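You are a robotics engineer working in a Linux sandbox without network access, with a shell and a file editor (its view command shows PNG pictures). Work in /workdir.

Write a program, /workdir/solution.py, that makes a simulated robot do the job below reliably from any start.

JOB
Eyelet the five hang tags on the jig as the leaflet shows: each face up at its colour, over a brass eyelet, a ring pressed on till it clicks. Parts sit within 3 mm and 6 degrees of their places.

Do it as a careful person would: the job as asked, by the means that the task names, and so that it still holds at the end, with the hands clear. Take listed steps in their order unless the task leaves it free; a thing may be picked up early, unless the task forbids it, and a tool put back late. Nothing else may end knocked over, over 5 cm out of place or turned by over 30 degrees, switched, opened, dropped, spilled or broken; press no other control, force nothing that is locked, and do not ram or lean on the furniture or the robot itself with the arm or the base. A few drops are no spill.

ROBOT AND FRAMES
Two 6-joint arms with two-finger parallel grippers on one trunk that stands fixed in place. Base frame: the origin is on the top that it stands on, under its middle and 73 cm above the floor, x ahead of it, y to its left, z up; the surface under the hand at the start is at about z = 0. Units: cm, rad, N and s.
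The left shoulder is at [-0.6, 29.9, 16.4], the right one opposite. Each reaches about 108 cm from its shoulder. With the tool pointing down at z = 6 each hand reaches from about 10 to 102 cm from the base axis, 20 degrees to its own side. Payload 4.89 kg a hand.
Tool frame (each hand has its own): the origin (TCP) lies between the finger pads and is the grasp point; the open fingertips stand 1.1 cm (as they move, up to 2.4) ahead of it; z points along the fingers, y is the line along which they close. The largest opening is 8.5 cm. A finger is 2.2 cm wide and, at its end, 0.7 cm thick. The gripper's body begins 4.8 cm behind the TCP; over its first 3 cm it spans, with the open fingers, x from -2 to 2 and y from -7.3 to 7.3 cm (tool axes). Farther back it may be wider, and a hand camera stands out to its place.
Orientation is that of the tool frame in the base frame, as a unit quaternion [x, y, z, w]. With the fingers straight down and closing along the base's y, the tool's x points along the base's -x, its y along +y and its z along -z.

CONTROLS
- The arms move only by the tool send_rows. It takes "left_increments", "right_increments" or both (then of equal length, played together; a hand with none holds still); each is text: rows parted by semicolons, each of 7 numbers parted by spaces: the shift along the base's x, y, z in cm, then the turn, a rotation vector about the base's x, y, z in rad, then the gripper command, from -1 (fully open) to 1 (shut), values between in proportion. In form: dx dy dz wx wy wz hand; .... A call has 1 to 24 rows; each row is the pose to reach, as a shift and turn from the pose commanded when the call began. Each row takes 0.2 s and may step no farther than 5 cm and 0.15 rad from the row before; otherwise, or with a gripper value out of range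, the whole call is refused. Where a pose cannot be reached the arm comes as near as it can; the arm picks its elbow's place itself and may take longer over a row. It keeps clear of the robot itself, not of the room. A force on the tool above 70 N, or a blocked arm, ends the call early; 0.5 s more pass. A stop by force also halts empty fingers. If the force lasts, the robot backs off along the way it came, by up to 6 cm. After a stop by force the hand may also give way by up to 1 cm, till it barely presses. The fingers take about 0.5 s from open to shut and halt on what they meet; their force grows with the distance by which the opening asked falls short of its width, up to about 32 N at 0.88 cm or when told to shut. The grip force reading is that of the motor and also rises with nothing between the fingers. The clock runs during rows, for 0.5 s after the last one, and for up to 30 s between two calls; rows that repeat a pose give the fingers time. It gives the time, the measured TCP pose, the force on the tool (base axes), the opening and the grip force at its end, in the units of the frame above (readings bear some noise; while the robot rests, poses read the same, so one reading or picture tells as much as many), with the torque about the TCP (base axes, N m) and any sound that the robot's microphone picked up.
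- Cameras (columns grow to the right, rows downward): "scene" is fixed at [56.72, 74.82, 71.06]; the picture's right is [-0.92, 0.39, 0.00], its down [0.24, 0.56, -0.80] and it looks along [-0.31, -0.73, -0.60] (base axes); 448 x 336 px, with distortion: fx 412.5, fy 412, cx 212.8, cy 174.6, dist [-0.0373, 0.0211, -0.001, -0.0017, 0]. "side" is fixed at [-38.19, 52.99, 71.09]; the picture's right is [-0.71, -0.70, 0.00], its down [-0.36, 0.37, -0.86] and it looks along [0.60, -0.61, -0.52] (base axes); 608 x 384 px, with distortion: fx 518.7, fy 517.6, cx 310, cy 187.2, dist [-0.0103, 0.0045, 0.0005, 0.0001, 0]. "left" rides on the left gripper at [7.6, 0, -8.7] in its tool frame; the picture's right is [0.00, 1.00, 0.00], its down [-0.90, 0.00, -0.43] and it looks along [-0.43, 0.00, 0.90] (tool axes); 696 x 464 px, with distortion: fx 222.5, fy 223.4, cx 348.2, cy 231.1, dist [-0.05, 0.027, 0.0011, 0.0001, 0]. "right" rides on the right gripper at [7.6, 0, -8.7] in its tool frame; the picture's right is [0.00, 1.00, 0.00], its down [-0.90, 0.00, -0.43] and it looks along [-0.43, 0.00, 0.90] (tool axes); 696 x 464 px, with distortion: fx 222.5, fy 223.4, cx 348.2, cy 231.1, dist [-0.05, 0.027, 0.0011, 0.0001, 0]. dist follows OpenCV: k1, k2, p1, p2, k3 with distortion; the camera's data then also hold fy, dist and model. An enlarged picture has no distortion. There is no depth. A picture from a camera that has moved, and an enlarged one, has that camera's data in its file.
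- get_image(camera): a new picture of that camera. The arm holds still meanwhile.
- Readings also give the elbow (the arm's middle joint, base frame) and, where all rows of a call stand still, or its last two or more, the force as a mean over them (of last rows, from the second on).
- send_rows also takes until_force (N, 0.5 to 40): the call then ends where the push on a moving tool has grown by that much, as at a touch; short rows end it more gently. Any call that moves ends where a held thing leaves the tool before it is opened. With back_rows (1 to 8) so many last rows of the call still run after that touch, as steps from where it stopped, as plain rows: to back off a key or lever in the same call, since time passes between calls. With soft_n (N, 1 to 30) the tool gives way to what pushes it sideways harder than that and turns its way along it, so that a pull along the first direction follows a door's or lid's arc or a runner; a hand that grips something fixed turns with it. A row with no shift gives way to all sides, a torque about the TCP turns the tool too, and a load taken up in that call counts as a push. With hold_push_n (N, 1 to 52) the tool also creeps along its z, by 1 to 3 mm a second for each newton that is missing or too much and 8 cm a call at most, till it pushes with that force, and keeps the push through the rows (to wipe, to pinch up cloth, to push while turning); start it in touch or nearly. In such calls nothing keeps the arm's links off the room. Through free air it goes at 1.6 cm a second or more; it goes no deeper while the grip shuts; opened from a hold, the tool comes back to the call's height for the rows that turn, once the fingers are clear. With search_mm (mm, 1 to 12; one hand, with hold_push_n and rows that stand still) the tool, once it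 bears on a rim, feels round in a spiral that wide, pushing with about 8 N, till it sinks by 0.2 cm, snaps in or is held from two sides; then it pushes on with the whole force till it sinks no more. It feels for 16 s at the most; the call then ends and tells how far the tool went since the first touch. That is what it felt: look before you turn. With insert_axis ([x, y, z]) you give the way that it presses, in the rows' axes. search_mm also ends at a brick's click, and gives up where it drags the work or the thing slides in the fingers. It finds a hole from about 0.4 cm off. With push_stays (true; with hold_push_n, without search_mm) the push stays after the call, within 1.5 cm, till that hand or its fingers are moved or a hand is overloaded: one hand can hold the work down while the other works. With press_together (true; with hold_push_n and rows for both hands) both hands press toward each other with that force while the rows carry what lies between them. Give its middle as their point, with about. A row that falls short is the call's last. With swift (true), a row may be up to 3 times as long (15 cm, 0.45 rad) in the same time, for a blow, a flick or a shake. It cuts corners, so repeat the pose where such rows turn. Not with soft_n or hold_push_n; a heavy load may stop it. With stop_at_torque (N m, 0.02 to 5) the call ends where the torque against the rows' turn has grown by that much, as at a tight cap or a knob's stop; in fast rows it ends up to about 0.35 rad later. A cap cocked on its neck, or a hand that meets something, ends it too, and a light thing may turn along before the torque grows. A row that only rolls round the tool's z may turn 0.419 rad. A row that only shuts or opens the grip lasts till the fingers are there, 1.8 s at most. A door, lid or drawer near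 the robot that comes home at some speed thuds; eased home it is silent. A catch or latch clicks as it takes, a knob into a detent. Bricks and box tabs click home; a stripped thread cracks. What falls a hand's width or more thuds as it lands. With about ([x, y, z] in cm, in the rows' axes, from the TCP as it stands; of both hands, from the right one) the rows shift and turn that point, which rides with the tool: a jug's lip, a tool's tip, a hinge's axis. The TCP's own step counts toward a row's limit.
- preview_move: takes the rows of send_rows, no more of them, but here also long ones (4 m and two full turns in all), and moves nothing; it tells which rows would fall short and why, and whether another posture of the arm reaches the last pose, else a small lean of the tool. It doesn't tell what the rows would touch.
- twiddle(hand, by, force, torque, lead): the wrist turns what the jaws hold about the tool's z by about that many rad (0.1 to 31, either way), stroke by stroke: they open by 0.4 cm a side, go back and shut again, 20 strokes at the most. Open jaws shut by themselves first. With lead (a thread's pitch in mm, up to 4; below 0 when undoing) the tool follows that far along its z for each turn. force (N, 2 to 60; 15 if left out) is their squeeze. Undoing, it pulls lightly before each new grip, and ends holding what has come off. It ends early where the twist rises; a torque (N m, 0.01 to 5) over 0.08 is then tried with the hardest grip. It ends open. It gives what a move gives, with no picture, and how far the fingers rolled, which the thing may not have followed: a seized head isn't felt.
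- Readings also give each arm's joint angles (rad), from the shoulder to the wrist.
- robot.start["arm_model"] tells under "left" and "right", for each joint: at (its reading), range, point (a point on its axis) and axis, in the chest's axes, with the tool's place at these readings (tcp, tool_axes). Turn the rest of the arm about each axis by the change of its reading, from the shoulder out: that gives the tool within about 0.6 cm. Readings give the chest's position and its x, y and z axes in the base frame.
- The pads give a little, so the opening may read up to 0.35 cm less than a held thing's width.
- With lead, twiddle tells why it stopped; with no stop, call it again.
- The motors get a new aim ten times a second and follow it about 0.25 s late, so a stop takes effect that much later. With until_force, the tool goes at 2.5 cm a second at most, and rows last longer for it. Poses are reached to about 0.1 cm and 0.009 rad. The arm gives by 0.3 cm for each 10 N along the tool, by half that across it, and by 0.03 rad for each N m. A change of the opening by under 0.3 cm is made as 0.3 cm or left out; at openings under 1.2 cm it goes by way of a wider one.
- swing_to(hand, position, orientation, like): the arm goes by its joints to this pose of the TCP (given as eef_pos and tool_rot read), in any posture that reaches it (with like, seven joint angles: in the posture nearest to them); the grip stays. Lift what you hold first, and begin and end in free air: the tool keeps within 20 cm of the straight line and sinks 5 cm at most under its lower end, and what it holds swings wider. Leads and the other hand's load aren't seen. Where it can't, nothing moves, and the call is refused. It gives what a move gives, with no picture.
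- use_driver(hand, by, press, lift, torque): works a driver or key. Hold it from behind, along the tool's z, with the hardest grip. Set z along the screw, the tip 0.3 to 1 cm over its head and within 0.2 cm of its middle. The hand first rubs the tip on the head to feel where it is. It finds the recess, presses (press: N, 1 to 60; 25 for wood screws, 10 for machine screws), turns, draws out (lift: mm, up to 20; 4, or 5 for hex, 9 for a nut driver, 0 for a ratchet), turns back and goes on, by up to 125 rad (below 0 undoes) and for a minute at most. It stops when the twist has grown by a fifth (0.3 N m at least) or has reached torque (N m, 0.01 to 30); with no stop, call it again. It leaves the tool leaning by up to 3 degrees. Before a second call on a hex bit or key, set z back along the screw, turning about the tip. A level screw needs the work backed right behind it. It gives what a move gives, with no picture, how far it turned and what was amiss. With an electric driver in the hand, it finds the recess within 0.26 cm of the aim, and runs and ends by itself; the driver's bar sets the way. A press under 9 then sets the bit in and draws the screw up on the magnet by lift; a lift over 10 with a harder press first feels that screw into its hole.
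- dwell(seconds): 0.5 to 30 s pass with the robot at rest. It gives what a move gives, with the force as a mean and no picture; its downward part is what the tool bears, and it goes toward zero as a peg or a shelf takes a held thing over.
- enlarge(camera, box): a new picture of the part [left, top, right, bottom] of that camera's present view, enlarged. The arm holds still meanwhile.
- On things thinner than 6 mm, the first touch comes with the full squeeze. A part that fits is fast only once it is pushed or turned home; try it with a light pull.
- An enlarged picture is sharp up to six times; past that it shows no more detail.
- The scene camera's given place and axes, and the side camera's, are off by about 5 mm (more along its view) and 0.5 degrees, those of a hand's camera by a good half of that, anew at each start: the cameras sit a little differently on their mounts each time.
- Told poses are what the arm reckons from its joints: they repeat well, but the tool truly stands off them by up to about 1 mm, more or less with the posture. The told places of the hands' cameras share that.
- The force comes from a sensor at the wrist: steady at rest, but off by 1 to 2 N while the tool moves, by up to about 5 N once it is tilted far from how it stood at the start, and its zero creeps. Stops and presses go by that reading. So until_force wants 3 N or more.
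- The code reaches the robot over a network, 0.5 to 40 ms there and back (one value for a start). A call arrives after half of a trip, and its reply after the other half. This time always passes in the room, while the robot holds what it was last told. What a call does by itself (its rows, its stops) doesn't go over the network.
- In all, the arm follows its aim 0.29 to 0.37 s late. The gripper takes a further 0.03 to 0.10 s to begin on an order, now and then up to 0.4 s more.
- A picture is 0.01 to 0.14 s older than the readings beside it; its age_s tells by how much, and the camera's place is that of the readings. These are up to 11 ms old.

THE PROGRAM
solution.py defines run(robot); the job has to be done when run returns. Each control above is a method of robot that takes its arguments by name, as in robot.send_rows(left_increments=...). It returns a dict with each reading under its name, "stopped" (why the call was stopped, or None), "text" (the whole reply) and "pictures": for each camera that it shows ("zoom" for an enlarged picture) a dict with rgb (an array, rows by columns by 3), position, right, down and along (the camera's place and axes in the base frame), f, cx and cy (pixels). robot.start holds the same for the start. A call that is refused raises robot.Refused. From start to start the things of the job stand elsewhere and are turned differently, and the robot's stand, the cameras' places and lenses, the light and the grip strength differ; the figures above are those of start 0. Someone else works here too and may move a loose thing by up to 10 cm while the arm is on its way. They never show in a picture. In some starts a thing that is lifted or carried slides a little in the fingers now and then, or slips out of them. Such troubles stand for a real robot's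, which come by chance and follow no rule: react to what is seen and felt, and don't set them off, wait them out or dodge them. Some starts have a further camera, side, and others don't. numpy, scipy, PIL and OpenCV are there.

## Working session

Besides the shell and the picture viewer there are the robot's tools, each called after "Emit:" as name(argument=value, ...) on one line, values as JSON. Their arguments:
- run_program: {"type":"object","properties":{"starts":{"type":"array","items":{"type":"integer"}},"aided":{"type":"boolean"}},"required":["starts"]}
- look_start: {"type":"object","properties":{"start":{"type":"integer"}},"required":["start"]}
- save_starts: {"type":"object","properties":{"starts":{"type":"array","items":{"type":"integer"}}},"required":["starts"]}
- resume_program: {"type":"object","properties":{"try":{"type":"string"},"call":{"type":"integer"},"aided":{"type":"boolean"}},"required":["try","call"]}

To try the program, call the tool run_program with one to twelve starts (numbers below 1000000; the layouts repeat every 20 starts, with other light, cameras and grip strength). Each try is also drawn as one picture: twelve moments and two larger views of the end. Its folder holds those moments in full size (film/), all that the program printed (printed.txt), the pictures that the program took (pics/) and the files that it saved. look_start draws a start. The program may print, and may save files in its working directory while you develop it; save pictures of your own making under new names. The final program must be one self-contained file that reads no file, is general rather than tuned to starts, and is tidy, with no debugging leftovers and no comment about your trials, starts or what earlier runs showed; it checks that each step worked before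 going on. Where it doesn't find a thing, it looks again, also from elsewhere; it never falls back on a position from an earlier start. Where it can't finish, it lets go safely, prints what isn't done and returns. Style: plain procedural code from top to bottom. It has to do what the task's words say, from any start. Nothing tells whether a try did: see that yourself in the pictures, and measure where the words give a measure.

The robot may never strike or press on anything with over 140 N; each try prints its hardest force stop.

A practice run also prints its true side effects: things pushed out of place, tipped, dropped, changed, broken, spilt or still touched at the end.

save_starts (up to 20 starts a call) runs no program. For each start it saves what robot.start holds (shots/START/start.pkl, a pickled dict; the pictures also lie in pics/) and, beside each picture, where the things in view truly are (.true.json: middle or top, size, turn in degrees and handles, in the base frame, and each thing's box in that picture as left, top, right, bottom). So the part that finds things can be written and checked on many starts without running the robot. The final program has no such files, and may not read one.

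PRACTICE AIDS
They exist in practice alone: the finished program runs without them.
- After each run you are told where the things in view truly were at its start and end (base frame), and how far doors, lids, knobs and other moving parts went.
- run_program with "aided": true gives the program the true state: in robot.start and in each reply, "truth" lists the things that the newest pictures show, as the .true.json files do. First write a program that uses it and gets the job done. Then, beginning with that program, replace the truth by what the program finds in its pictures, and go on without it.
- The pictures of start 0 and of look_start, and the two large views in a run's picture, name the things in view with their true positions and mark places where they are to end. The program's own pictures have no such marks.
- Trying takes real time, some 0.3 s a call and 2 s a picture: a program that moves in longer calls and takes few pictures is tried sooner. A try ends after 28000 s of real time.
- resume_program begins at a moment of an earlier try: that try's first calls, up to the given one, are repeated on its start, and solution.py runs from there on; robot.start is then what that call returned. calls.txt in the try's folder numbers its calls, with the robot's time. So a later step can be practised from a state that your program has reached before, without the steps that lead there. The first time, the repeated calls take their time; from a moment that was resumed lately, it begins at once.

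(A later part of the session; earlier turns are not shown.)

```bash
cd /workdir; cat dev/src/00_head.py dev/src/10_geometry.py dev/src/20_shapes.py
```

```text
"""Eyelets five hang tags on the jig: eyelets onto the pins, tags over them, rings pressed on.

Units are cm, rad and N. Everything is found with the two hand cameras, by fitting shapes to edges.
"""
import itertools

import cv2
import numpy as np
from numpy.linalg import inv
from scipy.spatial.transform import Rotation

UP = np.array([0.0, 0.0, 1.0])

# Sizes of the parts.
FLANGE_R, FLANGE_H = 1.08, 0.2
BARREL_R, SHOULDER_H, LIP_R, BORE_R, EYELET_H = 0.595, 1.09, 0.51, 0.41, 1.2
RING_R, RING_BORE_R, RING_H = 1.08, 0.645, 0.9
TAG_W, TAG_H, TAG_NOSE, TAG_TAIL, TAG_CUT, HOLE_R = 4.2, 0.2, 1.5, 8.3, 0.9, 0.655
MAT_H, STAND_H, STAND_BARS, BAR_HALF = 0.6, 0.9, (-1.65, -7.0), (0.4, 1.4)
LEAFLET_HALF, LEAFLET_H, LEAFLET_SLOPE = 21.0, 27.0, 0.42

# Sizes of the jig, from the middle of its plate's top.
PLATE_HALF, PLATE_H = (16.5, 6.4), 1.6
STATIONS, STATION_X = range(5), 6.4 * np.arange(-2, 3)
ANVIL_Y, ANVIL_R, ANVIL_H, PIN_R, PIN_TIP_R, PIN_TOP = 3.75, 1.29, 0.8, 0.37, 0.2, 1.7
REST_Y, REST_HALF, REST_H, EAR_X = -3.65, (2.7, 0.59), 0.98, 2.45
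PATCH_AT, PATCH_HALF = (-1.2, -5.55), (1.0, 0.73)

# The robot.
HANDS = ("left", "right")
SIDE = {"left": 1, "right": -1}
FULL_OPENING, PAD_HALF = 8.5, 1.1
WRIST_BACK, WRIST_SIDE = 24.2, 13.3  # the wrist's middle: behind the TCP, and beside the arm's plane
WRIST_REACH, ROLL_LIMIT = (24.6, 91.0), 2.98
GIVE, PRESS_LIMIT = 0.03, 54.0  # cm that the arm gives for each N; the hardest press
EDGE_ERROR = 2.0  # px; generous, as neighbouring edge points err together

# The parts in the leaflet's order: the width gripped, the fingertips' height over the part's foot and how much
# higher they may stay, where along it they grip, how far over the anvil its seat and its peg's top lie,
# and the share of its edges that a picture has to confirm.
PARTS = {
    "eyelet": dict(width=2 * BARREL_R, tips=0.42, spare=0.35, grip_x=0.0, seat=0.0, peg=PIN_TOP - ANVIL_H, match=0.5),
    "tag": dict(width=TAG_W, tips=-0.45, spare=0.7, grip_x=-1.0, seat=FLANGE_H, peg=EYELET_H, match=0.66),
    "ring": dict(width=2 * RING_R, tips=0.32, spare=0.35, grip_x=0.0, seat=FLANGE_H + TAG_H, peg=EYELET_H, match=0.5),
}
HOVER, TRAVEL_Z = 5.0, 9.5
PITCHES = (0.0, 0.15, -0.15, 0.3, -0.3, 0.45, -0.45, 0.6, -0.6, 0.75, 0.9, 1.05)

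# Round parts: how they may come to rest (lean, directions tried, handicap), the height of their widest place,
# and circles on them that show their colour.
LEANS = {"eyelet": ((0, 1, 0), (0.45, 8, 0.02), (2.07, 24, 0.06), (1.1, 16, 0.08), (np.pi, 1, 0.2)),
         "ring": ((0, 1, 0), (0.45, 8, 0.02), (np.pi / 2, 24, 0.08), (1.0, 16, 0.08))}
WAIST = {"eyelet": FLANGE_H / 2, "ring": RING_H / 2}
FILLINGS = {"eyelet": ((0.85, FLANGE_H + 0.01), (BARREL_R + 0.01, 0.7), (0.75, -0.01)),
            "ring": ((0.86, RING_H + 0.01), (RING_R + 0.01, 0.45))}

# How far a fit may shift and turn the jig, the jig once its height is felt, and a camera on its mount.
JIG_SPREAD = (1.0, 1.0, 1.0, 0.02, 0.02, 0.1)
FELT_JIG_SPREAD = (2.0, 2.0, 0.01, 0.05, 0.05, 0.1)
MOUNT_SPREAD = (0.3, 0.3, 0.5, 0.01, 0.01, 0.01)

# Places (x, y, height, yaw) from which the hands look over the table.
OUTLOOKS = [(36, 28, 22, 0.0), (34, -27, 22, 0.0), (22, -20, 22, -1.4), (32, -38, 22, -1.2), (30, -52, 22, -1.2),
            (22, 20, 22, 1.4), (30, 52, 22, 1.2), (34, -3, 22, 0.0), (22, -3, 22, 2.0), (48, -40, 22, 0.0),
            (48, 40, 22, 0.0), (22, -66, 22, -2.4), (22, 66, 22, 2.4)]


# ---------------------------------------------------------------- poses (4 x 4 matrices)

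def frame(position=(0, 0, 0), turn=(0, 0, 0)):
    pose = np.eye(4)
    pose[:3, :3] = Rotation.from_rotvec(turn).as_matrix()
    pose[:3, 3] = position
    return pose


def carry(pose, points):
    return np.asarray(points, float) @ pose[:3, :3].T + pose[:3, 3]


def shifted(pose, shift):
    return frame(shift) @ pose


def nudged(pose, step):
    """The pose shifted by step[:3] and turned about its own origin by step[3:6], in base axes."""
    return frame(pose[:3, 3] + step[:3], step[3:6]) @ frame(-pose[:3, 3]) @ pose


def change(old, new):
    """The step with which nudged() takes old to new."""
    turn = Rotation.from_matrix(new[:3, :3] @ old[:3, :3].T).as_rotvec()
    return np.r_[new[:3, 3] - old[:3, 3], turn]


def stepped(pose, step):
    """The pose shifted by step[:3] and turned by step[3:6], in its own axes."""
    return pose @ frame(step[:3], step[3:6])


def spun(angle):
    return frame(turn=(0, 0, angle))


def direction(angle):
    return np.array([np.cos(angle), np.sin(angle), 0.0])


def bearing(vector):
    return np.arctan2(vector[1], vector[0])


def around(count):
    return np.arange(count) * 2 * np.pi / count


def wrapped(angle):
    return (angle + np.pi) % (2 * np.pi) - np.pi


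def tilt(pose):
    return np.arccos(np.clip(pose[2, 2], -1, 1))


def lean_to(axis):
    """The shortest turn that takes the upward direction to axis."""
    across = np.cross(UP, axis)
    return across * np.arctan2(np.linalg.norm(across), axis[2]) / (np.linalg.norm(across) + 1e-12)


def turned_like(pose, model):
    """A round thing's pose, spun about its axis to face as the model does."""
    return pose @ spun(bearing(pose[:3, :3].T @ model[:3, 0]))


def apart(a, b):
    """Level distance between two poses."""
    return np.hypot(*(a[:2, 3] - b[:2, 3]))


def tool_pose(position, yaw, pitch=0.0):
    """Fingers down and the camera behind them as seen along yaw; pitch leans the wrist forward."""
    return frame(position, (0, 0, yaw)) @ frame(turn=(0, np.pi + pitch, 0))


def tool_yaw(tool):
    return bearing(tool[:3, 1]) - np.pi / 2


# ---------------------------------------------------------------- shapes of the things
# A shape holds points on its rims (place, outward normal, which way the adjoining flat face looks,
# whether the rim shows even where it is no outline), its round walls, and solids that hide things.

def round_rim(radius, z, face, crease=False, hole=False, at=(0, 0), count=36):
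    angle = around(count)
    out = np.c_[np.cos(angle), np.sin(angle), 0 * angle]
    return np.c_[out * radius + (*at, z), -out if hole else out, np.tile((face, crease), (count, 1))]


def straight_rim(corners, z, face, crease=False, spacing=0.4, inset=0.2):
    """Rim of a polygon whose corners run anticlockwise."""
    rows = []
    for a, b in zip(np.array(corners, float), np.roll(corners, -1, axis=0)):
        length = np.linalg.norm(b - a)
        along = (b - a) / length
        for s in np.linspace(inset, length - inset, max(2, int(length / spacing))):
            rows.append([*(a + s * along), z, along[1], -along[0], 0, face, crease])
    return np.array(rows)


def rectangle(x, y, half_x, half_y):
    return [(x - half_x, y - half_y), (x + half_x, y - half_y), (x + half_x, y + half_y), (x - half_x, y + half_y)]


def block(low, high, bore=-1.0):
    return np.eye(4), np.array(low, float), np.array(high, float), bore, np.inf


def tube(bore, radius, z0, z1, at=(0, 0)):
    return frame((*at, 0)), np.array([-radius, -radius, z0]), np.array([radius, radius, z1]), bore, radius


def solids_at(solids, pose):
    return [(pose @ solid[0], *solid[1:]) for solid in solids]


def eyelet_shape():
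    """Origin under the flange, z up the barrel."""
    rims = [round_rim(FLANGE_R, 0, -1, count=48), round_rim(FLANGE_R, FLANGE_H, 1, count=48),
            round_rim(BARREL_R, FLANGE_H, -1, count=24), round_rim(BARREL_R, SHOULDER_H, 1, True, count=24),
            round_rim(LIP_R, EYELET_H, 1, True, count=24), round_rim(BORE_R, EYELET_H, 1, True, True),
            round_rim(BORE_R, 0, -1, True, True, count=24)]
    solids = [tube(BORE_R, FLANGE_R, 0, FLANGE_H), tube(BORE_R, BARREL_R, 0, SHOULDER_H),
              tube(BORE_R, LIP_R, 0, EYELET_H)]
    return dict(rims=np.vstack(rims), walls=[(BARREL_R, FLANGE_H, SHOULDER_H)], solids=solids, size=1.3, level=0.6)


def ring_shape():
    """Origin in the middle of the lower face."""
    rims = [round_rim(RING_R, 0, -1, True, count=48), round_rim(RING_R, RING_H, 1, True, count=48),
            round_rim(RING_BORE_R, 0, -1, True, True), round_rim(RING_BORE_R, RING_H, 1, True, True)]
    return dict(rims=np.vstack(rims), walls=[(RING_R, 0, RING_H)], solids=[tube(RING_BORE_R, RING_R, 0, RING_H)],
                size=1.3, level=0.45)


def tag_shape():
    """Origin under the hole, x toward the pointed end."""
    half = TAG_W / 2
    outline = [(-TAG_TAIL, -half), (TAG_NOSE - TAG_CUT, -half), (TAG_NOSE, TAG_CUT - half),
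               (TAG_NOSE, half - TAG_CUT), (TAG_NOSE - TAG_CUT, half), (-TAG_TAIL, half)]
    rims = [straight_rim(outline, z, face, spacing=0.25, inset=0.35) for z, face in ((0, -1), (TAG_H, 1))]
    rims += [round_rim(HOLE_R, z, face, hole=True) for z, face in ((0, -1), (TAG_H, 1))]
    solids = [block((-TAG_TAIL, -half, 0), (TAG_NOSE - TAG_CUT, half, TAG_H), HOLE_R),
              block((0, TAG_CUT - half, 0), (TAG_NOSE, half - TAG_CUT, TAG_H), HOLE_R)]
    return dict(rims=np.vstack(rims), walls=[], solids=solids, size=8.7, level=TAG_H)


def anvil_shape():
    """Origin in the middle of its top."""
    pin = PIN_TOP - ANVIL_H
    rims = [round_rim(ANVIL_R, -ANVIL_H, -1, count=60), round_rim(ANVIL_R, 0, 1, True, count=60),
            round_rim(PIN_TIP_R, pin, 1, True, count=16)]
    solids = [tube(-1, ANVIL_R, -ANVIL_H, 0), tube(-1, PIN_R, 0, pin - 0.3), tube(-1, PIN_TIP_R, 0, pin)]
    return dict(rims=np.vstack(rims), walls=[(ANVIL_R, -ANVIL_H, 0)], solids=solids, size=1.5, level=0.0)


def leaflet_shape():
    """Origin in the middle of its foot, x pointing behind it. Only the foot's edge and corners are drawn."""
    rims = straight_rim(rectangle(30, 0, 30, LEAFLET_HALF), 0, 1, True, spacing=0.5)
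    return dict(rims=rims[rims[:, 0] < 2], walls=[], solids=[], size=LEAFLET_HALF, level=0.0)


SHAPES = {"eyelet": eyelet_shape(), "ring": ring_shape(), "tag": tag_shape(), "anvil": anvil_shape(),
          "leaflet": leaflet_shape()}
TAG_HOLE = dict(SHAPES["tag"], rims=SHAPES["tag"]["rims"][-72:])
STAND = [block((x - BAR_HALF[0], -BAR_HALF[1], -STAND_H), (x + BAR_HALF[0], BAR_HALF[1], 0)) for x in STAND_BARS]


def seat(station, kind):
    """Where a part belongs, in the jig's frame."""
    height = ANVIL_H + (PARTS[kind]["seat"] if kind in PARTS else 0)
    return frame((STATION_X[station], ANVIL_Y, height), (0, 0, np.pi / 2))


def jig_shape(laid, outline=True):
    """The jig with the (station, kind) pairs laid on it; the plate's bevelled outline is no exact edge.

    Origin in the middle of the plate's top, x along the row, y from the rests toward the anvils.
    """
    rims = [straight_rim(rectangle(0, 0, *np.subtract(PLATE_HALF, 0.08)), 0, 1, spacing=0.8, inset=0.6)] * outline
    solids = [block((-PLATE_HALF[0], -PLATE_HALF[1], -PLATE_H), (*PLATE_HALF, -0.03))]
    for x in STATION_X:
        rest = rectangle(x, REST_Y, *REST_HALF)
        rims += [round_rim(ANVIL_R, z, face, at=(x, ANVIL_Y), count=24) for z, face in ((0, -1), (ANVIL_H, 1))]
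        rims += [straight_rim(rest, 0, -1, inset=0.3), straight_rim(rest, REST_H, 1, inset=0.3),
                 straight_rim(rectangle(x + PATCH_AT[0], PATCH_AT[1], *PATCH_HALF), 0, 1, True, inset=0.3)]
        solids += [tube(-1, ANVIL_R, 0, ANVIL_H, (x, ANVIL_Y)), tube(-1, PIN_R, 0, PIN_TOP, (x, ANVIL_Y)),
                   block((*rest[0], 0), (*rest[2], REST_H))]
        for ear in (x - EAR_X, x + EAR_X):
            solids.append(block((ear - 0.3, rest[0][1] - 0.1, 0.6), (ear + 0.3, rest[2][1] + 0.1, PIN_TOP)))
    for station, kind in laid:
        pose, own = seat(station, kind), SHAPES[kind]["rims"][::3]
        rims.append(np.c_[carry(pose, own[:, :3]), own[:, 3:6] @ pose[:3, :3].T, own[:, 6:]])
        solids += solids_at(SHAPES[kind]["solids"], pose)
    return dict(rims=np.vstack(rims), walls=[], solids=solids, size=18.0, level=0.3)


def finger_tip(opening):
    """How far the fingertips stand ahead of the TCP: each finger swings on a link."""
    return np.sqrt(5.75 ** 2 - (opening / 2 - 0.55) ** 2) - 3.3


def gripper_solids(opening, margin=0.0):
    """Pads, finger backs and body in the tool frame."""
    tip, gap = finger_tip(opening), opening / 2
    parts = [((-2.0, -7.3, -8.0), (2.0, 7.3, -4.8))]
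    for low, high in (((-1.1, gap, tip - 3.8), (1.1, gap + 0.75, tip)),
                      ((-0.75, gap + 0.7, tip - 3.8), (0.75, gap + 1.4, tip - 0.55)),
                      ((-1.9, min(gap, 1.0), -8.0), (1.9, 7.3, tip - 4.4)),
                      ((-1.4, gap, tip - 5.0), (1.4, gap + 2.2, tip - 3.2))):
        parts += [(low, high), ((low[0], -high[1], low[2]), (high[0], -low[1], high[2]))]
    return [block(np.array(low) - margin, np.array(high) + margin) for low, high in parts]


def hidden(points, eye, solids):
    """Which points a solid hides from the eye."""
    covered = np.zeros(len(points), bool)
    for pose, low, high, bore, radius in solids:
        start = (points - pose[:3, 3]) @ pose[:3, :3]
        ray = (eye - points) @ pose[:3, :3] + 1e-9
        a, b = (low + 0.01 - start) / ray, (high - 0.01 - start) / ray
        first, last = np.maximum(np.minimum(a, b).max(1), 0), np.minimum(np.maximum(a, b).min(1), 1)
        hit = first < last
        if hit.any() and (bore > 0 or np.isfinite(radius)):
            start, ray = start[:, :2], ray[:, :2]
            nearest = np.clip(-(start * ray).sum(1) / (ray * ray).sum(1), first, last)
            near, enter, leave = (np.linalg.norm(start + t[:, None] * ray, axis=1) for t in (nearest, first, last))
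            hit &= (near < radius - 0.01) & (np.maximum(enter, leave) > bore + 0.01)
        covered |= hit
    return covered


def shown_edges(shape, pose, eye, blockers=()):
    """Points and tangents, in the shape's frame, of the edges that the eye sees."""
    own_eye = carry(inv(pose), eye)
    rims = shape["rims"]
    sight = own_eye - rims[:, :3]
    side, flat = (sight * rims[:, 3:6]).sum(1) > 0, sight[:, 2] * rims[:, 6] > 0
    rims = rims[(side ^ flat) | (side & flat & (rims[:, 7] > 0))]
    points, tangents = [rims[:, :3]], [np.cross(UP, rims[:, 3:6])]
    away = np.hypot(*own_eye[:2])
    for radius, z0, z1 in shape["walls"]:
        if away > 3 * radius:
            heights = np.linspace(z0 + 0.12, z1 - 0.12, 2 + int(5 * away / np.linalg.norm(own_eye)))
            for turn in np.array([-1, 1]) * np.arccos(radius / away):
                points.append(radius * direction(bearing(own_eye) + turn) + heights[:, None] * UP)
                tangents.append(np.tile(UP, (len(heights), 1)))
    points, tangents = np.vstack(points), np.vstack(tangents)
    seen = ~hidden(points, own_eye, shape["solids"]) & ~hidden(carry(pose, points), eye, blockers)
    return points[seen], tangents[seen]
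```

```bash
cd /workdir; cat dev/src/30_vision.py dev/src/40_motion.py
```

```text
# ---------------------------------------------------------------- fitting shapes to pictures

def camera_pose(picture):
    pose = frame(picture["position"])
    pose[:3, :3] = Rotation.from_matrix(np.c_[picture["right"], picture["down"], picture["along"]]).as_matrix()
    return pose


def lens_of(picture):
    dist = picture.get("dist")
    return (picture["f"], picture.get("fy") or picture["f"], picture["cx"] - 0.5, picture["cy"] - 0.5,
            np.zeros(5) if dist is None else np.array(dist, float))


def to_pixels(camera, lens, points):
    """Pixels of points in the base frame; what lies far outside the view is sent off the picture."""
    fx, fy, cx, cy, (k1, k2, p1, p2, k3) = lens
    local = (points - camera[:3, 3]) @ camera[:3, :3]
    depth = np.maximum(local[..., 2], 0.01)
    x, y = np.clip(local[..., 0] / depth, -3, 3), np.clip(local[..., 1] / depth, -3, 3)
    r2 = x * x + y * y
    bend = 1 + r2 * (k1 + r2 * (k2 + r2 * k3))
    return np.stack([fx * (x * bend + 2 * p1 * x * y + p2 * (r2 + 2 * x * x)) + cx,
                     fy * (y * bend + 2 * p2 * x * y + p1 * (r2 + 2 * y * y)) + cy], -1)


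def make_view(picture, mount, mount_error, opening):
    """A hand camera's picture with the camera's corrected pose and the gripper that blocks its sight."""
    told = camera_pose(picture)
    tool = told @ inv(mount)
    image = cv2.GaussianBlur(np.asarray(picture["rgb"], np.float32), (0, 0), 0.9)
    return dict(image=image, lens=lens_of(picture), told=told, camera=told @ mount_error, tool=tool,
                opening=opening, gripper=solids_at(gripper_solids(opening), tool))


def sample(image, pixels):
    pixels = pixels.astype(np.float32)
    return cv2.remap(image, pixels[..., 0], pixels[..., 1], cv2.INTER_CUBIC, borderMode=cv2.BORDER_REPLICATE)


def in_picture(view, pixels, margin=3):
    height, width = view["image"].shape[:2]
    return ((pixels > margin) & (pixels < (width - 1 - margin, height - 1 - margin))).all(-1)


def colour_at(view, points, blockers=()):
    """Median colour of the points that can be seen, or None."""
    pixels = to_pixels(view["camera"], view["lens"], points)
    seen = in_picture(view, pixels) & ~hidden(points, view["camera"][:3, 3], view["gripper"] + list(blockers))
    return np.median(sample(view["image"], pixels[None, seen])[0], axis=0) if seen.mean() > 0.3 else None


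def plan_view(view, centre, half, scale):
    """The picture laid out on the level plane through centre: image, its points, and where it is valid."""
    steps = np.arange(-half, half + 1) / scale
    points = centre + np.stack([*np.meshgrid(steps, steps), np.zeros((len(steps),) * 2)], -1)
    pixels = to_pixels(view["camera"], view["lens"], points)
    shrink = view["lens"][0] / np.linalg.norm(view["camera"][:3, 3] - centre) / scale
    image = cv2.GaussianBlur(view["image"], (0, 0), 0.4 * shrink) if shrink > 1.5 else view["image"]
    coarse = points[::3, ::3]
    free = ~hidden(coarse.reshape(-1, 3), view["camera"][:3, 3], view["gripper"]).reshape(coarse.shape[:2])
    free = free.repeat(3, 0).repeat(3, 1)[:len(steps), :len(steps)]
    return sample(image, pixels), points, in_picture(view, pixels) & free


def edge_maps(image, valid):
    """For eight directions, how plainly (0 to 1) an edge runs across that direction at each pixel."""
    tone = cv2.GaussianBlur(np.sqrt(np.maximum(image, 0) + 8), (0, 0), 0.8)
    gx, gy = cv2.Sobel(tone, cv2.CV_32F, 1, 0) / 8, cv2.Sobel(tone, cv2.CV_32F, 0, 1) / 8
    xx, xy, yy = (gx * gx).sum(2), (gx * gy).sum(2), (gy * gy).sum(2)
    floor = 0.02 + 4 * np.median((xx + yy)[valid]) if valid.any() else 1.0
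    maps = []
    for angle in np.arange(8) * np.pi / 8:
        c, s = np.cos(angle), np.sin(angle)
        across = xx * c * c + 2 * xy * c * s + yy * s * s
        maps.append(np.where(valid, across / (across + 3 * (xx + yy - across) + floor), 0.2).astype(np.float32))
    return maps


def search(view, shape, guesses, reach, scale, blockers=(), count=1):
    """Slides each guess over its level by up to reach. Gives the best (score, pose) pairs, well apart."""
    eye = view["camera"][:3, 3]
    centre = carry(guesses[0], (0, 0, shape["level"]))
    slide = int(np.ceil(reach * scale))
    half = slide + int((1.15 * shape["size"] + 1.0) * scale)
    image, _, valid = plan_view(view, centre, half, scale)
    maps = edge_maps(image, valid)
    best = np.zeros((2 * slide + 1,) * 2, np.float32)
    which = np.zeros(best.shape, int)
    for index, guess in enumerate(guesses):
        points, tangents = shown_edges(shape, guess, eye, blockers)
        if len(points) < 12:
            continue
        ends = carry(guess, np.stack([points, points + 0.01 * tangents]))
        cast = (eye + (ends - eye) * (centre[2] - eye[2]) / (ends[..., 2:] - eye[2]) - centre)[..., :2] * scale
        run = cast[1] - cast[0]
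        turns = np.round(np.arctan2(run[:, 0], -run[:, 1]) * 8 / np.pi).astype(int) % 8
        cells = np.clip(np.round(cast[0]).astype(int) + half - slide, 0, 2 * (half - slide))
        total = np.zeros_like(best)
        for (column, row), turn in zip(cells, turns):
            total += maps[turn][row:row + len(best), column:column + len(best)]
        total /= len(cells) + 8
        which[total > best] = index
        best = np.maximum(best, total)
    found = []
    for _ in range(count):
        row, column = np.unravel_index(best.argmax(), best.shape)
        shift = np.array([column - slide, row - slide, 0]) / scale
        found.append((float(best[row, column]), shifted(guesses[which[row, column]], shift)))
        cv2.circle(best, (int(column), int(row)), int(1.5 * scale), 0, -1)
    return found


def match_edges(view, points, tangents, reach):
    """Finds the nearest clear edge across each point. Gives its pixel, its normal and a weight."""
    pixels = to_pixels(view["camera"], view["lens"], points)
    run = to_pixels(view["camera"], view["lens"], points + 0.01 * tangents) - pixels
    run /= np.linalg.norm(run, axis=1, keepdims=True) + 1e-12
    normals = run[:, ::-1] * (1, -1)
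    offsets = np.arange(-reach - 1, reach + 1.01, 0.5)
    across = pixels[:, None] + offsets[:, None] * normals[:, None]
    profile = sum(sample(view["image"], across + along * run[:, None]) for along in (-1.5, 0, 1.5)) / 3
    slope = np.linalg.norm(profile[:, 2:] - profile[:, :-2], axis=2)
    before, here, after = slope[:, :-2], slope[:, 1:-1], slope[:, 2:]
    offsets = offsets[2:-2]
    contrast = here / np.sqrt(np.maximum(profile[:, 2:-2].mean(2), 0) + 20)
    merit = np.sqrt(contrast) * np.exp(-0.7 * (offsets / reach) ** 2) * ((here >= before) & (here >= after))
    pick = np.arange(len(points)), merit.argmax(1)
    a, b, c = before[pick], here[pick], after[pick]
    offset = offsets[pick[1]] + 0.5 * np.clip((a - c) / (2 * (a - 2 * b + c) - 1e-6), -0.5, 0.5)
    weights = (merit[pick] > 0) * contrast[pick] ** 2 / (contrast[pick] ** 2 + 0.3 ** 2)
    return pixels + offset[:, None] * normals, normals, weights * in_picture(view, pixels, reach + 2)


def solve(misfit, weights, start, spread, tolerance):
    """Robust least squares on the edges' misfit; each unknown is held toward 0 by its spread."""
    unknowns = start.copy()
    for _ in range(3):
        errors = misfit(unknowns)
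        slopes = np.stack([(misfit(unknowns + step) - errors) / 1e-4 for step in 1e-4 * np.eye(len(spread))], 1)
        trust = weights / (1 + (errors / tolerance) ** 2) / EDGE_ERROR ** 2
        normal = slopes.T @ (slopes * trust[:, None]) + np.diag(spread ** -2.0)
        unknowns = unknowns - np.linalg.solve(normal, slopes.T @ (trust * errors) + unknowns / spread ** 2)
    return unknowns


def edge_pairs(view, shape, pose, reach, blockers=()):
    """The shape's points that the view shows, each with the picture's edge nearest to it."""
    points, tangents = shown_edges(shape, pose, view["camera"][:3, 3], view["gripper"] + list(blockers))
    inside = in_picture(view, to_pixels(view["camera"], view["lens"], carry(pose, points)), reach + 2)
    if inside.sum() < 20:
        return None
    points, tangents = points[inside], tangents[inside]
    return (points, *match_edges(view, carry(pose, points), tangents @ pose[:3, :3].T, reach))


def misfit_of(pairs, camera, lens, pose):
    points, pixels, normals, _ = pairs
    return ((to_pixels(camera, lens, carry(pose, points)) - pixels) * normals).sum(1)


def fit(view, shape, pose, spread, reach, blockers=(), expected=None):
    """Draws a shape onto the edges within reach (cm) of it.

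    spread says how far it may stray from the expected pose, in that pose's axes.
    Gives the share of its edges that the picture confirms, and the pose.
    """
    expected = pose if expected is None else expected
    step = change(np.eye(4), inv(expected) @ pose)
    widest = max(3.0, reach * view["lens"][0] / np.linalg.norm(pose[:3, 3] - view["camera"][:3, 3]))
    for span in np.r_[np.geomspace(widest, 2, 2 + int(2.5 * np.log(widest / 2))), 2]:
        pairs = edge_pairs(view, shape, pose, span, blockers)
        if pairs is None:
            return 0.0, pose
        step = solve(lambda trial: misfit_of(pairs, view["camera"], view["lens"], stepped(expected, trial)),
                     pairs[3], step, np.array(spread, float), 0.2 + 0.25 * span)
        pose = stepped(expected, step)
    errors = misfit_of(pairs, view["camera"], view["lens"], pose)
    return float(np.mean(pairs[3] * np.exp(-(errors / 1.5) ** 2))), pose


# ---------------------------------------------------------------- the robot: readings, pictures, moves

def read_tool(reading, hand):
    return frame(reading[hand + "_eef_pos"], Rotation.from_quat(reading[hand + "_tool_rot"]).as_rotvec())


def tool_now(job, hand):
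    return read_tool(job["reading"], hand)


def opening_now(job, hand):
    return job["reading"][hand + "_width"]


def new_job(robot):
    job = dict(robot=robot, reading=robot.start, jig=None, leaflet=None, loose=[], homes=[], failed=[], pushed=[],
               laid=set(), pressed=set(), clicks=0)
    for hand in HANDS:
        picture, tool = robot.start["pictures"][hand], read_tool(robot.start, hand)
        foot = np.add(robot.start["arm_model"][hand]["point"][0], robot.start["chest position"]) * (1, 1, 0)
        job[hand] = dict(mount=inv(tool) @ camera_pose(picture), mount_error=np.eye(4), lens=lens_of(picture),
                         picture_size=np.array(np.shape(picture["rgb"])[1::-1]), foot=foot, aim=tool,
                         opening=FULL_OPENING, held=None, parked=False, patches=None)
    return job


def camera_at(job, hand, tool):
    return tool @ job[hand]["mount"] @ job[hand]["mount_error"]


def look(job, hand, kind=None, pose=None, margin=0.0):
    """A picture from a hand's camera; with kind and pose, enlarged to that thing and a margin round it."""
    arm = job[hand]
    if kind is None:
        picture = job["robot"].get_image(camera=hand)["pictures"][hand]
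    else:
        camera, size = camera_at(job, hand, tool_now(job, hand)), arm["picture_size"]
        pixels = to_pixels(camera, arm["lens"], carry(pose, SHAPES[kind]["rims"][:, :3]))
        border = margin * arm["lens"][0] / max(5.0, (pose[:3, 3] - camera[:3, 3]) @ camera[:3, 2])
        half = size / 2 * np.clip(((np.ptp(pixels, axis=0) + 2 * border) / size).max(), 1 / 6, 0.95)
        middle = np.clip((pixels.min(0) + pixels.max(0)) / 2, half, size - half)
        box = [int(round(value)) for value in (*(middle - half), *(middle + half))]
        picture = job["robot"].enlarge(camera=hand, box=box)["pictures"]["zoom"]
    return make_view(picture, arm["mount"], arm["mount_error"], opening_now(job, hand))


def rows_for(job, hand, poses):
    arm = job[hand]
    grip = np.clip(1 - 2 * arm["opening"] / FULL_OPENING, -1, 1)
    rows, turn = [], np.zeros(3)
    for pose in poses:
        step = change(arm["aim"], pose)
        # Past half a turn, a rotation vector has to grow on instead of flipping over.
        axis = step[3:] / (np.linalg.norm(step[3:]) + 1e-12)
        turn = step[3:] + 2 * np.pi * axis * np.round((turn - step[3:]) @ axis / (2 * np.pi))
        rows.append(" ".join("%.4f" % value for value in (*step[:3], *turn, grip)))
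    return {hand + "_increments": ";".join(rows)}


def play(job, hand, poses, pressing=False, **options):
    """One call through the poses. Gives the reason why it did not run out, or None."""
    arm = job[hand]
    try:
        reply = job["reading"] = job["robot"].send_rows(**rows_for(job, hand, poses), **options)
    except job["robot"].Refused as refusal:
        return str(refusal)
    trouble = reply["stopped"] or next((name for name in reply if "out of reach" in name), None)
    job["clicks"] += any(sound in str(reply.get("heard")) for sound in ("snap", "click"))
    # Rows count from the commanded pose, which the readings follow only to within a joint's step.
    error = change(poses[-1], tool_now(job, hand))
    if trouble or not pressing:
        steady = not trouble and np.linalg.norm(error[:3]) < 0.2
        arm["aim"] = nudged(poses[-1], error * (0.35 if steady else 1.0))
    else:
        arm["aim"] = poses[-1]
    arm["parked"] = False
    return trouble


def steps_through(start, waypoints, stride):
    poses = []
    for goal in waypoints:
        step = change(start, goal)
        count = max(1, int(np.ceil(max(np.linalg.norm(step[:3]) / stride, np.linalg.norm(step[3:]) / 0.14))))
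        poses += [nudged(start, step * (index + 1) / count) for index in range(count)]
        start = goal
    return poses


def move(job, hand, waypoints, stride=3.5, **options):
    """Straight moves through the waypoints. Gives the reason why the hand did not arrive, or None."""
    poses = steps_through(job[hand]["aim"], waypoints, stride) + [waypoints[-1]]
    while poses:
        count = len(poses) if len(poses) <= 21 else 18
        trouble = play(job, hand, poses[:count], **options)
        if trouble:
            return trouble
        poses = poses[count:]
    return None


def set_opening(job, hand, opening, **options):
    job[hand]["opening"] = opening
    play(job, hand, [job[hand]["aim"]] * 3, **options)
    return opening_now(job, hand)


def rise(job, hand, height):
    return move(job, hand, [shifted(job[hand]["aim"], height * UP)], stride=1.5)


def lower(job, hand, goal, axis, slow, force=4.0):
    """Comes down along axis to goal, the last slow cm gently, and stops at a touch. Gives how far it is short."""
    above = shifted(goal, slow * axis)
    if (tool_now(job, hand)[:3, 3] - above[:3, 3]) @ axis < 0.1 or not move(job, hand, [above], 1.0, until_force=6.0):
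        move(job, hand, [goal], stride=0.15, until_force=force)
    return (tool_now(job, hand)[:3, 3] - goal[:3, 3]) @ axis
```

```bash
cd /workdir; cat dev/src/50_plan.py
```

```text
# ---------------------------------------------------------------- planning grips and routes

def hand_boxes(opening):
    """Lower and upper corners of boxes round the fingers, the body, the camera and the wrist, in the tool frame."""
    solids = gripper_solids(opening) + [block((-4, -4.5, -20), (4, 4.5, -8)), block((2, -4.5, -13), (10, 4.5, -6.8)),
                                        block((-6, -6, -31), (6, 6, -18))]
    return np.array([solid[1] for solid in solids]), np.array([solid[2] for solid in solids])


def clearance(tool, boxes, points):
    local = carry(inv(tool), points)
    local = local[((local > boxes[0].min(0) - 3) & (local < boxes[1].max(0) + 3)).all(1)][:, None]
    gaps = np.maximum(np.maximum(boxes[0] - local, local - boxes[1]), 0)
    return np.sqrt((gaps ** 2).sum(2).min(initial=9.0))


def lowest(tool, boxes):
    return tool[2, 3] + np.minimum(boxes[0] * tool[2, :3], boxes[1] * tool[2, :3]).sum(1).min()


def fixed_points(job):
    """Points on the leaflet and on the robot's own post and feet."""
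    points = [job[hand]["foot"] + 7.5 * direction(a) + z * UP for hand in HANDS for a in around(24) for z in (1, 4, 7)]
    points += [2.5 * direction(a) + z * UP for a in around(8) for z in range(1, 40, 2)]
    if job["leaflet"] is not None:
        face = [(z * LEAFLET_SLOPE, y, z) for z in np.arange(0, LEAFLET_H, 1.5)
                for y in np.linspace(-LEAFLET_HALF - 0.5, LEAFLET_HALF + 0.5, 25)]
        points += list(carry(job["leaflet"], face))
    return np.array(points)


def obstacle_points(job, skip=None, target=None):
    """Points on all that the hand has to keep clear of; at a target on the jig, the grip allows for what is there."""
    tops = [(x + dx, y, PIN_TOP) for x in STATION_X for dx, y in ((0, ANVIL_Y), (EAR_X, REST_Y), (-EAR_X, REST_Y))]
    on_jig = carry(job["jig"], np.vstack([jig_shape(job["laid"])["rims"][:, :3], tops]))
    if target is not None:
        on_jig = on_jig[(np.abs(carry(inv(target), on_jig)[:, :2] + (1.0, 0)) > (3.5, 3.0)).any(1)]
    loose = [carry(part["pose"], SHAPES[part["kind"]]["rims"][::2, :3]) for part in job["loose"] if part is not skip]
    bars = np.vstack([straight_rim(rectangle(x, 0, *BAR_HALF), -0.1, 1)[:, :3] for x in STAND_BARS])
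    stands = [carry(home["pose"], bars) for home in job["homes"] if home["kind"] == "tag"]
    return np.vstack([fixed_points(job), on_jig, *loose, *stands])


def heading(hand, wrist_bearing, wrist_reach):
    return wrist_bearing + SIDE[hand] * np.arcsin(WRIST_SIDE / max(wrist_reach, WRIST_SIDE))


def stance(job, hand, tool):
    """A tool pose in the arm's terms: the wrist's bearing and reach, the height, the roll, and the lean."""
    wrist = carry(tool, (0, 0, -WRIST_BACK)) - job[hand]["foot"]
    lean = lean_to(-tool[:3, 2])
    yaw, reach = tool_yaw(frame(turn=-lean) @ tool), np.hypot(*wrist[:2])
    roll = wrapped(yaw - heading(hand, bearing(wrist), reach))
    return np.array([bearing(wrist), reach, tool[2, 3], roll, *carry(spun(-yaw), lean)[:2]])


def tool_in(job, hand, held_stance):
    wrist_bearing, reach, height, roll, *lean = held_stance
    tool = spun(roll + heading(hand, wrist_bearing, reach)) @ frame(turn=(*lean, 0)) @ tool_pose((0, 0, 0), 0)
    tool[:3, 3] = job[hand]["foot"] + reach * direction(wrist_bearing) + WRIST_BACK * tool[:3, 2]
    tool[2, 3] = height
    return tool


def within_reach(job, hand, tool):
    _, reach, _, roll, *_ = stance(job, hand, tool)
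    from_other = np.hypot(*(carry(tool, (0, 0, -WRIST_BACK)) - job[other(hand)]["foot"])[:2])
    return WRIST_REACH[0] < reach < WRIST_REACH[1] and abs(roll) < ROLL_LIMIT and from_other > WRIST_REACH[0]


def routes(job, hand, start, goal):
    """Ways from start to goal that sweep round the arm's foot and never roll through the wrist's stop."""
    hub = stance(job, hand, tool_pose((30, 14 * SIDE[hand], 0), 0))[:2]
    for height, by_hub in ((TRAVEL_Z, False), (TRAVEL_Z, True), (22.0, False), (22.0, True)):
        first, last = stance(job, hand, start), stance(job, hand, goal)
        first[2], last[2] = max(first[2], height), max(last[2], height)
        if not by_hub and height == TRAVEL_Z and np.linalg.norm(change(start, goal) / (2, 2, 9, .3, .3, .3)) < 1:
            yield [goal]
        stops = [first, *[np.r_[hub, end[2:]] for end in (first, last) if by_hub], last]
        poses = [tool_in(job, hand, first)]
        for a, b in zip(stops, stops[1:]):
            shares = np.linspace(0, 1, 41)
            fine = [tool_in(job, hand, a + share * (b - a)) for share in shares]
            steps = [np.linalg.norm(change(p, q) / (3.4, 3.4, 3.4, .135, .135, .135)) for p, q in zip(fine, fine[1:])]
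            done = np.r_[0, np.cumsum(steps)]
            marks = np.interp(np.linspace(0, done[-1], int(done[-1]) + 2)[1:], done, shares)
            poses += [tool_in(job, hand, a + share * (b - a)) for share in marks]
        yield poses + [goal]


def passable(job, hand, poses):
    """Whether the robot itself finds every pose in reach."""
    chosen = poses if len(poses) <= 24 else [poses[int(at)] for at in np.linspace(0, len(poses) - 5, 20)] + poses[-4:]
    try:
        return "every row is in reach" in job["robot"].preview_move(**rows_for(job, hand, chosen))["text"]
    except job["robot"].Refused:
        return False


def clear_routes(job, hand, start, goal, load=None):
    """The routes on which the hand and its load keep clear of the leaflet and the robot's post and feet."""
    points, boxes = fixed_points(job), hand_boxes(job[hand]["opening"])
    if load is not None:
        body = carry(load["grip"], SHAPES[load["kind"]]["rims"][:, :3])
        boxes = np.vstack([boxes[0], body.min(0)]), np.vstack([boxes[1], body.max(0)])
    needed = min(1.0, 0.8 * clearance(start, boxes, points), 0.8 * clearance(goal, boxes, points))
    for poses in routes(job, hand, start, goal):
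        if all(clearance(pose, boxes, points) >= needed for pose in poses):
            yield poses


def route_to(job, hand, goal, then=()):
    """A route to goal from which the poses in then can be reached too, or None."""
    if not all(within_reach(job, hand, pose) for pose in (goal, *then)):
        return None
    for poses in clear_routes(job, hand, job[hand]["aim"], goal, job[hand]["held"]):
        if passable(job, hand, poses + list(then)):
            return poses
    return None


def park(job, hand):
    """Takes a hand up and out to its own side."""
    if not job[hand]["parked"]:
        poses = route_to(job, hand, tool_pose((38, 33 * SIDE[hand], 48), 0))
        job[hand]["parked"] = poses is not None and not move(job, hand, poses)


def other(hand):
    return HANDS[1 - HANDS.index(hand)]


def hand_near(place):
    return "left" if place[1] > 0 else "right"


def go_to(job, hand, goal):
    """Parks the other hand and takes this one to goal. Gives whether it arrived."""
    park(job, other(hand))
    poses = route_to(job, hand, goal)
    return poses is not None and not move(job, hand, poses)


def grip_on(kind, yaw, pitch):
    """The tool's pose in a part's frame. A leaning hand grips near the lower corner of its pads."""
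    part = PARTS[kind]
    corner = min(1.0, 1.6 * abs(pitch))
    height = part["tips"] + (PAD_HALF - corner) * abs(np.sin(pitch))
    pad = (-np.sign(pitch) * corner, 0, finger_tip(part["width"]))
    return tool_pose((part["grip_x"], 0, height), yaw, pitch) @ inv(frame(pad))


def round_grips(part):
    """Ways to take an upright round part.

    Each gives the tool's pose, the part's pose in the tool's frame, its width, the least width that counts as a hold,
    how much farther the hand may sink, and a cost.
    """
    kind, pose, width = part["kind"], part["pose"], PARTS[part["kind"]]["width"]
    boxes = hand_boxes(width + 1.0)
    for yaw in around(16):
        for pitch, offset in [(pitch, 0.0) for pitch in PITCHES] + [(0.0, 0.6), (0.0, -0.6)]:
            tool = pose @ shifted(grip_on(kind, yaw, pitch), offset * direction(yaw))
            if lowest(tool, boxes) > foot_of(part)[2] + 0.05:
                yield dict(kind=kind, tool=tool, grip=inv(tool) @ pose, width=width, least=width - 0.45, sink=0.0,
                           cost=2.5 * abs(pitch) + 0.7 * abs(offset))


def loose_solids(job, skip=None):
    return [solid for part in job["loose"] if part is not skip
            for solid in solids_at(SHAPES[part["kind"]]["solids"], part["pose"])]


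def jig_solids(job):
    return solids_at(jig_shape(job["laid"])["solids"], job["jig"])


def stand_solids(job):
    return [solid for home in job["homes"] if home["kind"] == "tag" for solid in solids_at(STAND, home["pose"])]


def firm_solids(job, part):
    """The jig, the tags' stands and the ground on which a part lies."""
    ground = block((-200, -200, -5), (200, 200, min(MAT_H, foot_of(part)[2])))
    return [ground] + stand_solids(job) + jig_solids(job)


def headroom(tools, width, reach, solids):
    """How far the hand has to stay above each tool pose for its fingertips to pass over the solids.

    The fingers shut to width and sweep a strip that ends at reach from the middle.
    """
    tips = [(x, side * y, finger_tip(width)) for x in (-PAD_HALF, 0, PAD_HALF) for side in (-1, 1)
            for y in np.linspace(width / 2 - 0.2, reach, 3)]
    points = np.array([carry(tool, tips) for tool in tools])[:, None] + 0.04 * np.arange(20)[:, None, None] * UP
    return 0.04 * hidden(points.reshape(-1, 3), 1e4 * UP, solids).reshape(points.shape[:3]).any(2).sum(1)


def tag_grips(job, part):
    """Ways to take a tag by its long edges. Over something else, the hand sinks the last bit only as far as it can."""
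    pose, tools, costs, pitches = part["pose"], [], [], []
    slant = np.arcsin(pose[2, 1])
    # The hand may follow a sideways slant only in part, so that the lower finger still gets down beside the tag.
    for skew in (0.0, np.clip(slant / 2, -0.12, 0.12), np.clip(slant, -0.25, 0.25)) if abs(slant) > 0.04 else (0.0,):
        base = stepped(pose, (0, 0, -abs(skew) * TAG_W / 2, -skew, 0, 0))
        for yaw, pitch, back in itertools.product(around(2), PITCHES[:5], range(5)):
            tools.append(base @ shifted(grip_on("tag", yaw, pitch), (-back, 0, 0)))
            costs.append(0.25 * back + 3.5 * abs(pitch) + 3 * abs(skew))
            pitches.append(pitch)
    over_loose = headroom(tools, TAG_W, TAG_W / 2 + 1.3, loose_solids(job, part))
    lifts = np.maximum(over_loose, headroom(tools, TAG_W, TAG_W / 2 + 1.3, firm_solids(job, part)))
    for tool, cost, pitch, lift, over in zip(tools, costs, pitches, lifts, over_loose):
        # A shallow pinch holds only with the pads' corners: their flat ends would ride up on the tag.
        if lift < 0.7 and (pitch or lift == 0 and tilt(pose) < 0.06):
            # Firm things stop the hand by touch. Another tag would be tipped or dragged, so the hand stays over it.
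            floor, top = max(0.0, over - 0.07), lift + 0.2 * (lift > 0)
            yield dict(kind="tag", tool=shifted(tool, top * UP), grip=inv(shifted(tool, floor * UP)) @ pose,
                       width=TAG_W, least=TAG_W - 0.45, sink=top - floor, cost=cost + 3 * lift + over)


def righting_grips(part):
    """Ways to take an overturned round part by its widest place and to turn it up by leaning the hand over.

    Here grip is the frame that has to be set level. From a lean under 1.2 rad the part rights itself.
    Grips that don't turn it need less room, and at least bring it to a better place.
    """
    kind, pose = part["kind"], part["pose"]
    waist, body = carry(pose, (0, 0, WAIST[kind])), carry(pose, SHAPES[kind]["rims"][:, :3])
    lean, toward = tilt(pose), bearing(pose[:3, 2])
    for turn in around(16):
        yaw, sense = toward + turn, -np.sign(np.cos(turn))
        across = (body - waist) @ direction(yaw + np.pi / 2)
        middle = waist + (across.max() + across.min()) / 2 * direction(yaw + np.pi / 2)
        choices = (True, False) if abs(np.sin(turn)) < 0.1 or lean > 2.9 else (False,)
        for turning, back in itertools.product(choices, (0.65, 0.45, 0.25, 0.0, -0.25, -0.45, -0.65)):
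            swing = min(lean, back + 0.7) if turning else 0.0
            corner = 0.0 if turning else sense * np.clip(2 * back, -0.75, 0.75)
            pad = frame((corner, 0, finger_tip(2 * RING_R) - 0.3))
            tool = tool_pose(middle, yaw, -sense * back) @ inv(pad)
            level = pad @ inv(tool_pose(RING_R * UP, 0, sense * (swing - back)))
            yield dict(kind=kind, tool=tool, grip=level, width=np.ptp(across), least=RING_H - 0.2, sink=0.0,
                       cost=2.0 * (1.35 - swing) + 0.5 * abs(np.sin(2 * turn)))


def hover_over(tool):
    return shifted(tool, HOVER * UP)


def drawn_back(tool):
    """The hover before a grip: a leaning hand also stands back, as it has to beside the robot's foot."""
    return shifted(hover_over(tool), -HOVER * tool[:3, 2] * (1, 1, 0))


def awkwardness(job, hand, tool, boxes, points):
    """What speaks against a pose: little room round the hand, or a wrist near its stop. Infinite if it won't do."""
    if not (within_reach(job, hand, tool) and within_reach(job, hand, hover_over(tool))):
        return np.inf
    room = clearance(tool, boxes, points)
    return np.inf if room < 0.12 else 0.25 / min(room, 1.2) + 0.05 * stance(job, hand, tool)[3] ** 2


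def set_downs(job, hand, load, target, points):
    """Tool poses that bring a load to target: (awkwardness, pose), the best first."""
    boxes = hand_boxes(load["width"] + 0.7)
    tools = [target @ spun(angle) @ inv(load["grip"]) for angle in around(1 if load["kind"] == "tag" else 16)]
    rated = [(awkwardness(job, hand, tool, boxes, points), tool) for tool in tools]
    return sorted((pair for pair in rated if pair[0] < np.inf), key=lambda pair: pair[0])


def plan_grip(job, part, grips, target):
    """A hand, a route and one of the grips with which the part can be taken and then brought to target, or None."""
    points, end_points = obstacle_points(job, skip=part), obstacle_points(job, part, target)
    near, options = hand_near(part["pose"][:3, 3]), []
    for grip in grips:
        tool, boxes = grip["tool"], hand_boxes(grip["width"] + 1.0)
        cost = grip["cost"] + 0.5 * np.linalg.norm(lean_to(-tool[:3, 2]))
        cost += 1.5 * sum(apart(failed, tool) < 1.2 and abs(failed[:3, 1] @ tool[:3, 1]) > 0.85
                          for failed in job["failed"])
        options += [(cost + awkwardness(job, hand, tool, boxes, points) + 1.5 * (hand != near), hand, grip)
                    for hand in HANDS]
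    tries = dict.fromkeys(HANDS, 0)
    for cost, hand, grip in sorted(options, key=lambda option: option[0]):
        ends = set_downs(job, hand, grip, target, end_points) if tries[hand] < 30 and cost < np.inf else []
        if not ends:
            continue
        tries[hand] += 1
        park(job, other(hand))
        # The last look may move the grip a little, so it must be in reach somewhat nearer to the arm's foot too.
        hover = drawn_back(grip["tool"])
        nearer = shifted(grip["tool"], 0.5 * direction(bearing(job[hand]["foot"] - hover[:3, 3])))
        poses = route_to(job, hand, hover, [stepped(nearer, (0, 0, -back, 0, 0, 0)) for back in (3.0, 1.5, 0.0)])
        onward = (way + [end] for _, end in ends[:3] for way in clear_routes(job, hand, hover, hover_over(end), grip))
        if poses is not None and any(passable(job, hand, poses + way) for way in onward):
            return hand, poses, grip
    return None


def free_places(job, part):
    """Where a part can be set aside, the best first: a tag where it was found, others among the round parts."""
    if part["kind"] == "tag":
        return [home["pose"] for home in job["homes"] if home["station"] == part["station"]]
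    homes = [foot_of(home) for home in job["homes"] if home["kind"] != "tag"] or [foot_of(part)]
    places = [(a + b) / 2 for index, a in enumerate(homes) for b in homes[index:]]
    points = obstacle_points(job, skip=part)
    room = [min(5.0, np.linalg.norm((points - place)[:, :2], axis=1).min()) for place in places]
    # Near an arm's foot the hand can't lean every way.
    reach = [min(36.0, *(np.linalg.norm(place - job[hand]["foot"]) for hand in HANDS)) for place in places]
    order = np.argsort(-np.array(room) - 0.2 * np.array(reach))
    return [frame((*places[index][:2], MAT_H)) for index in order[:6]]
```

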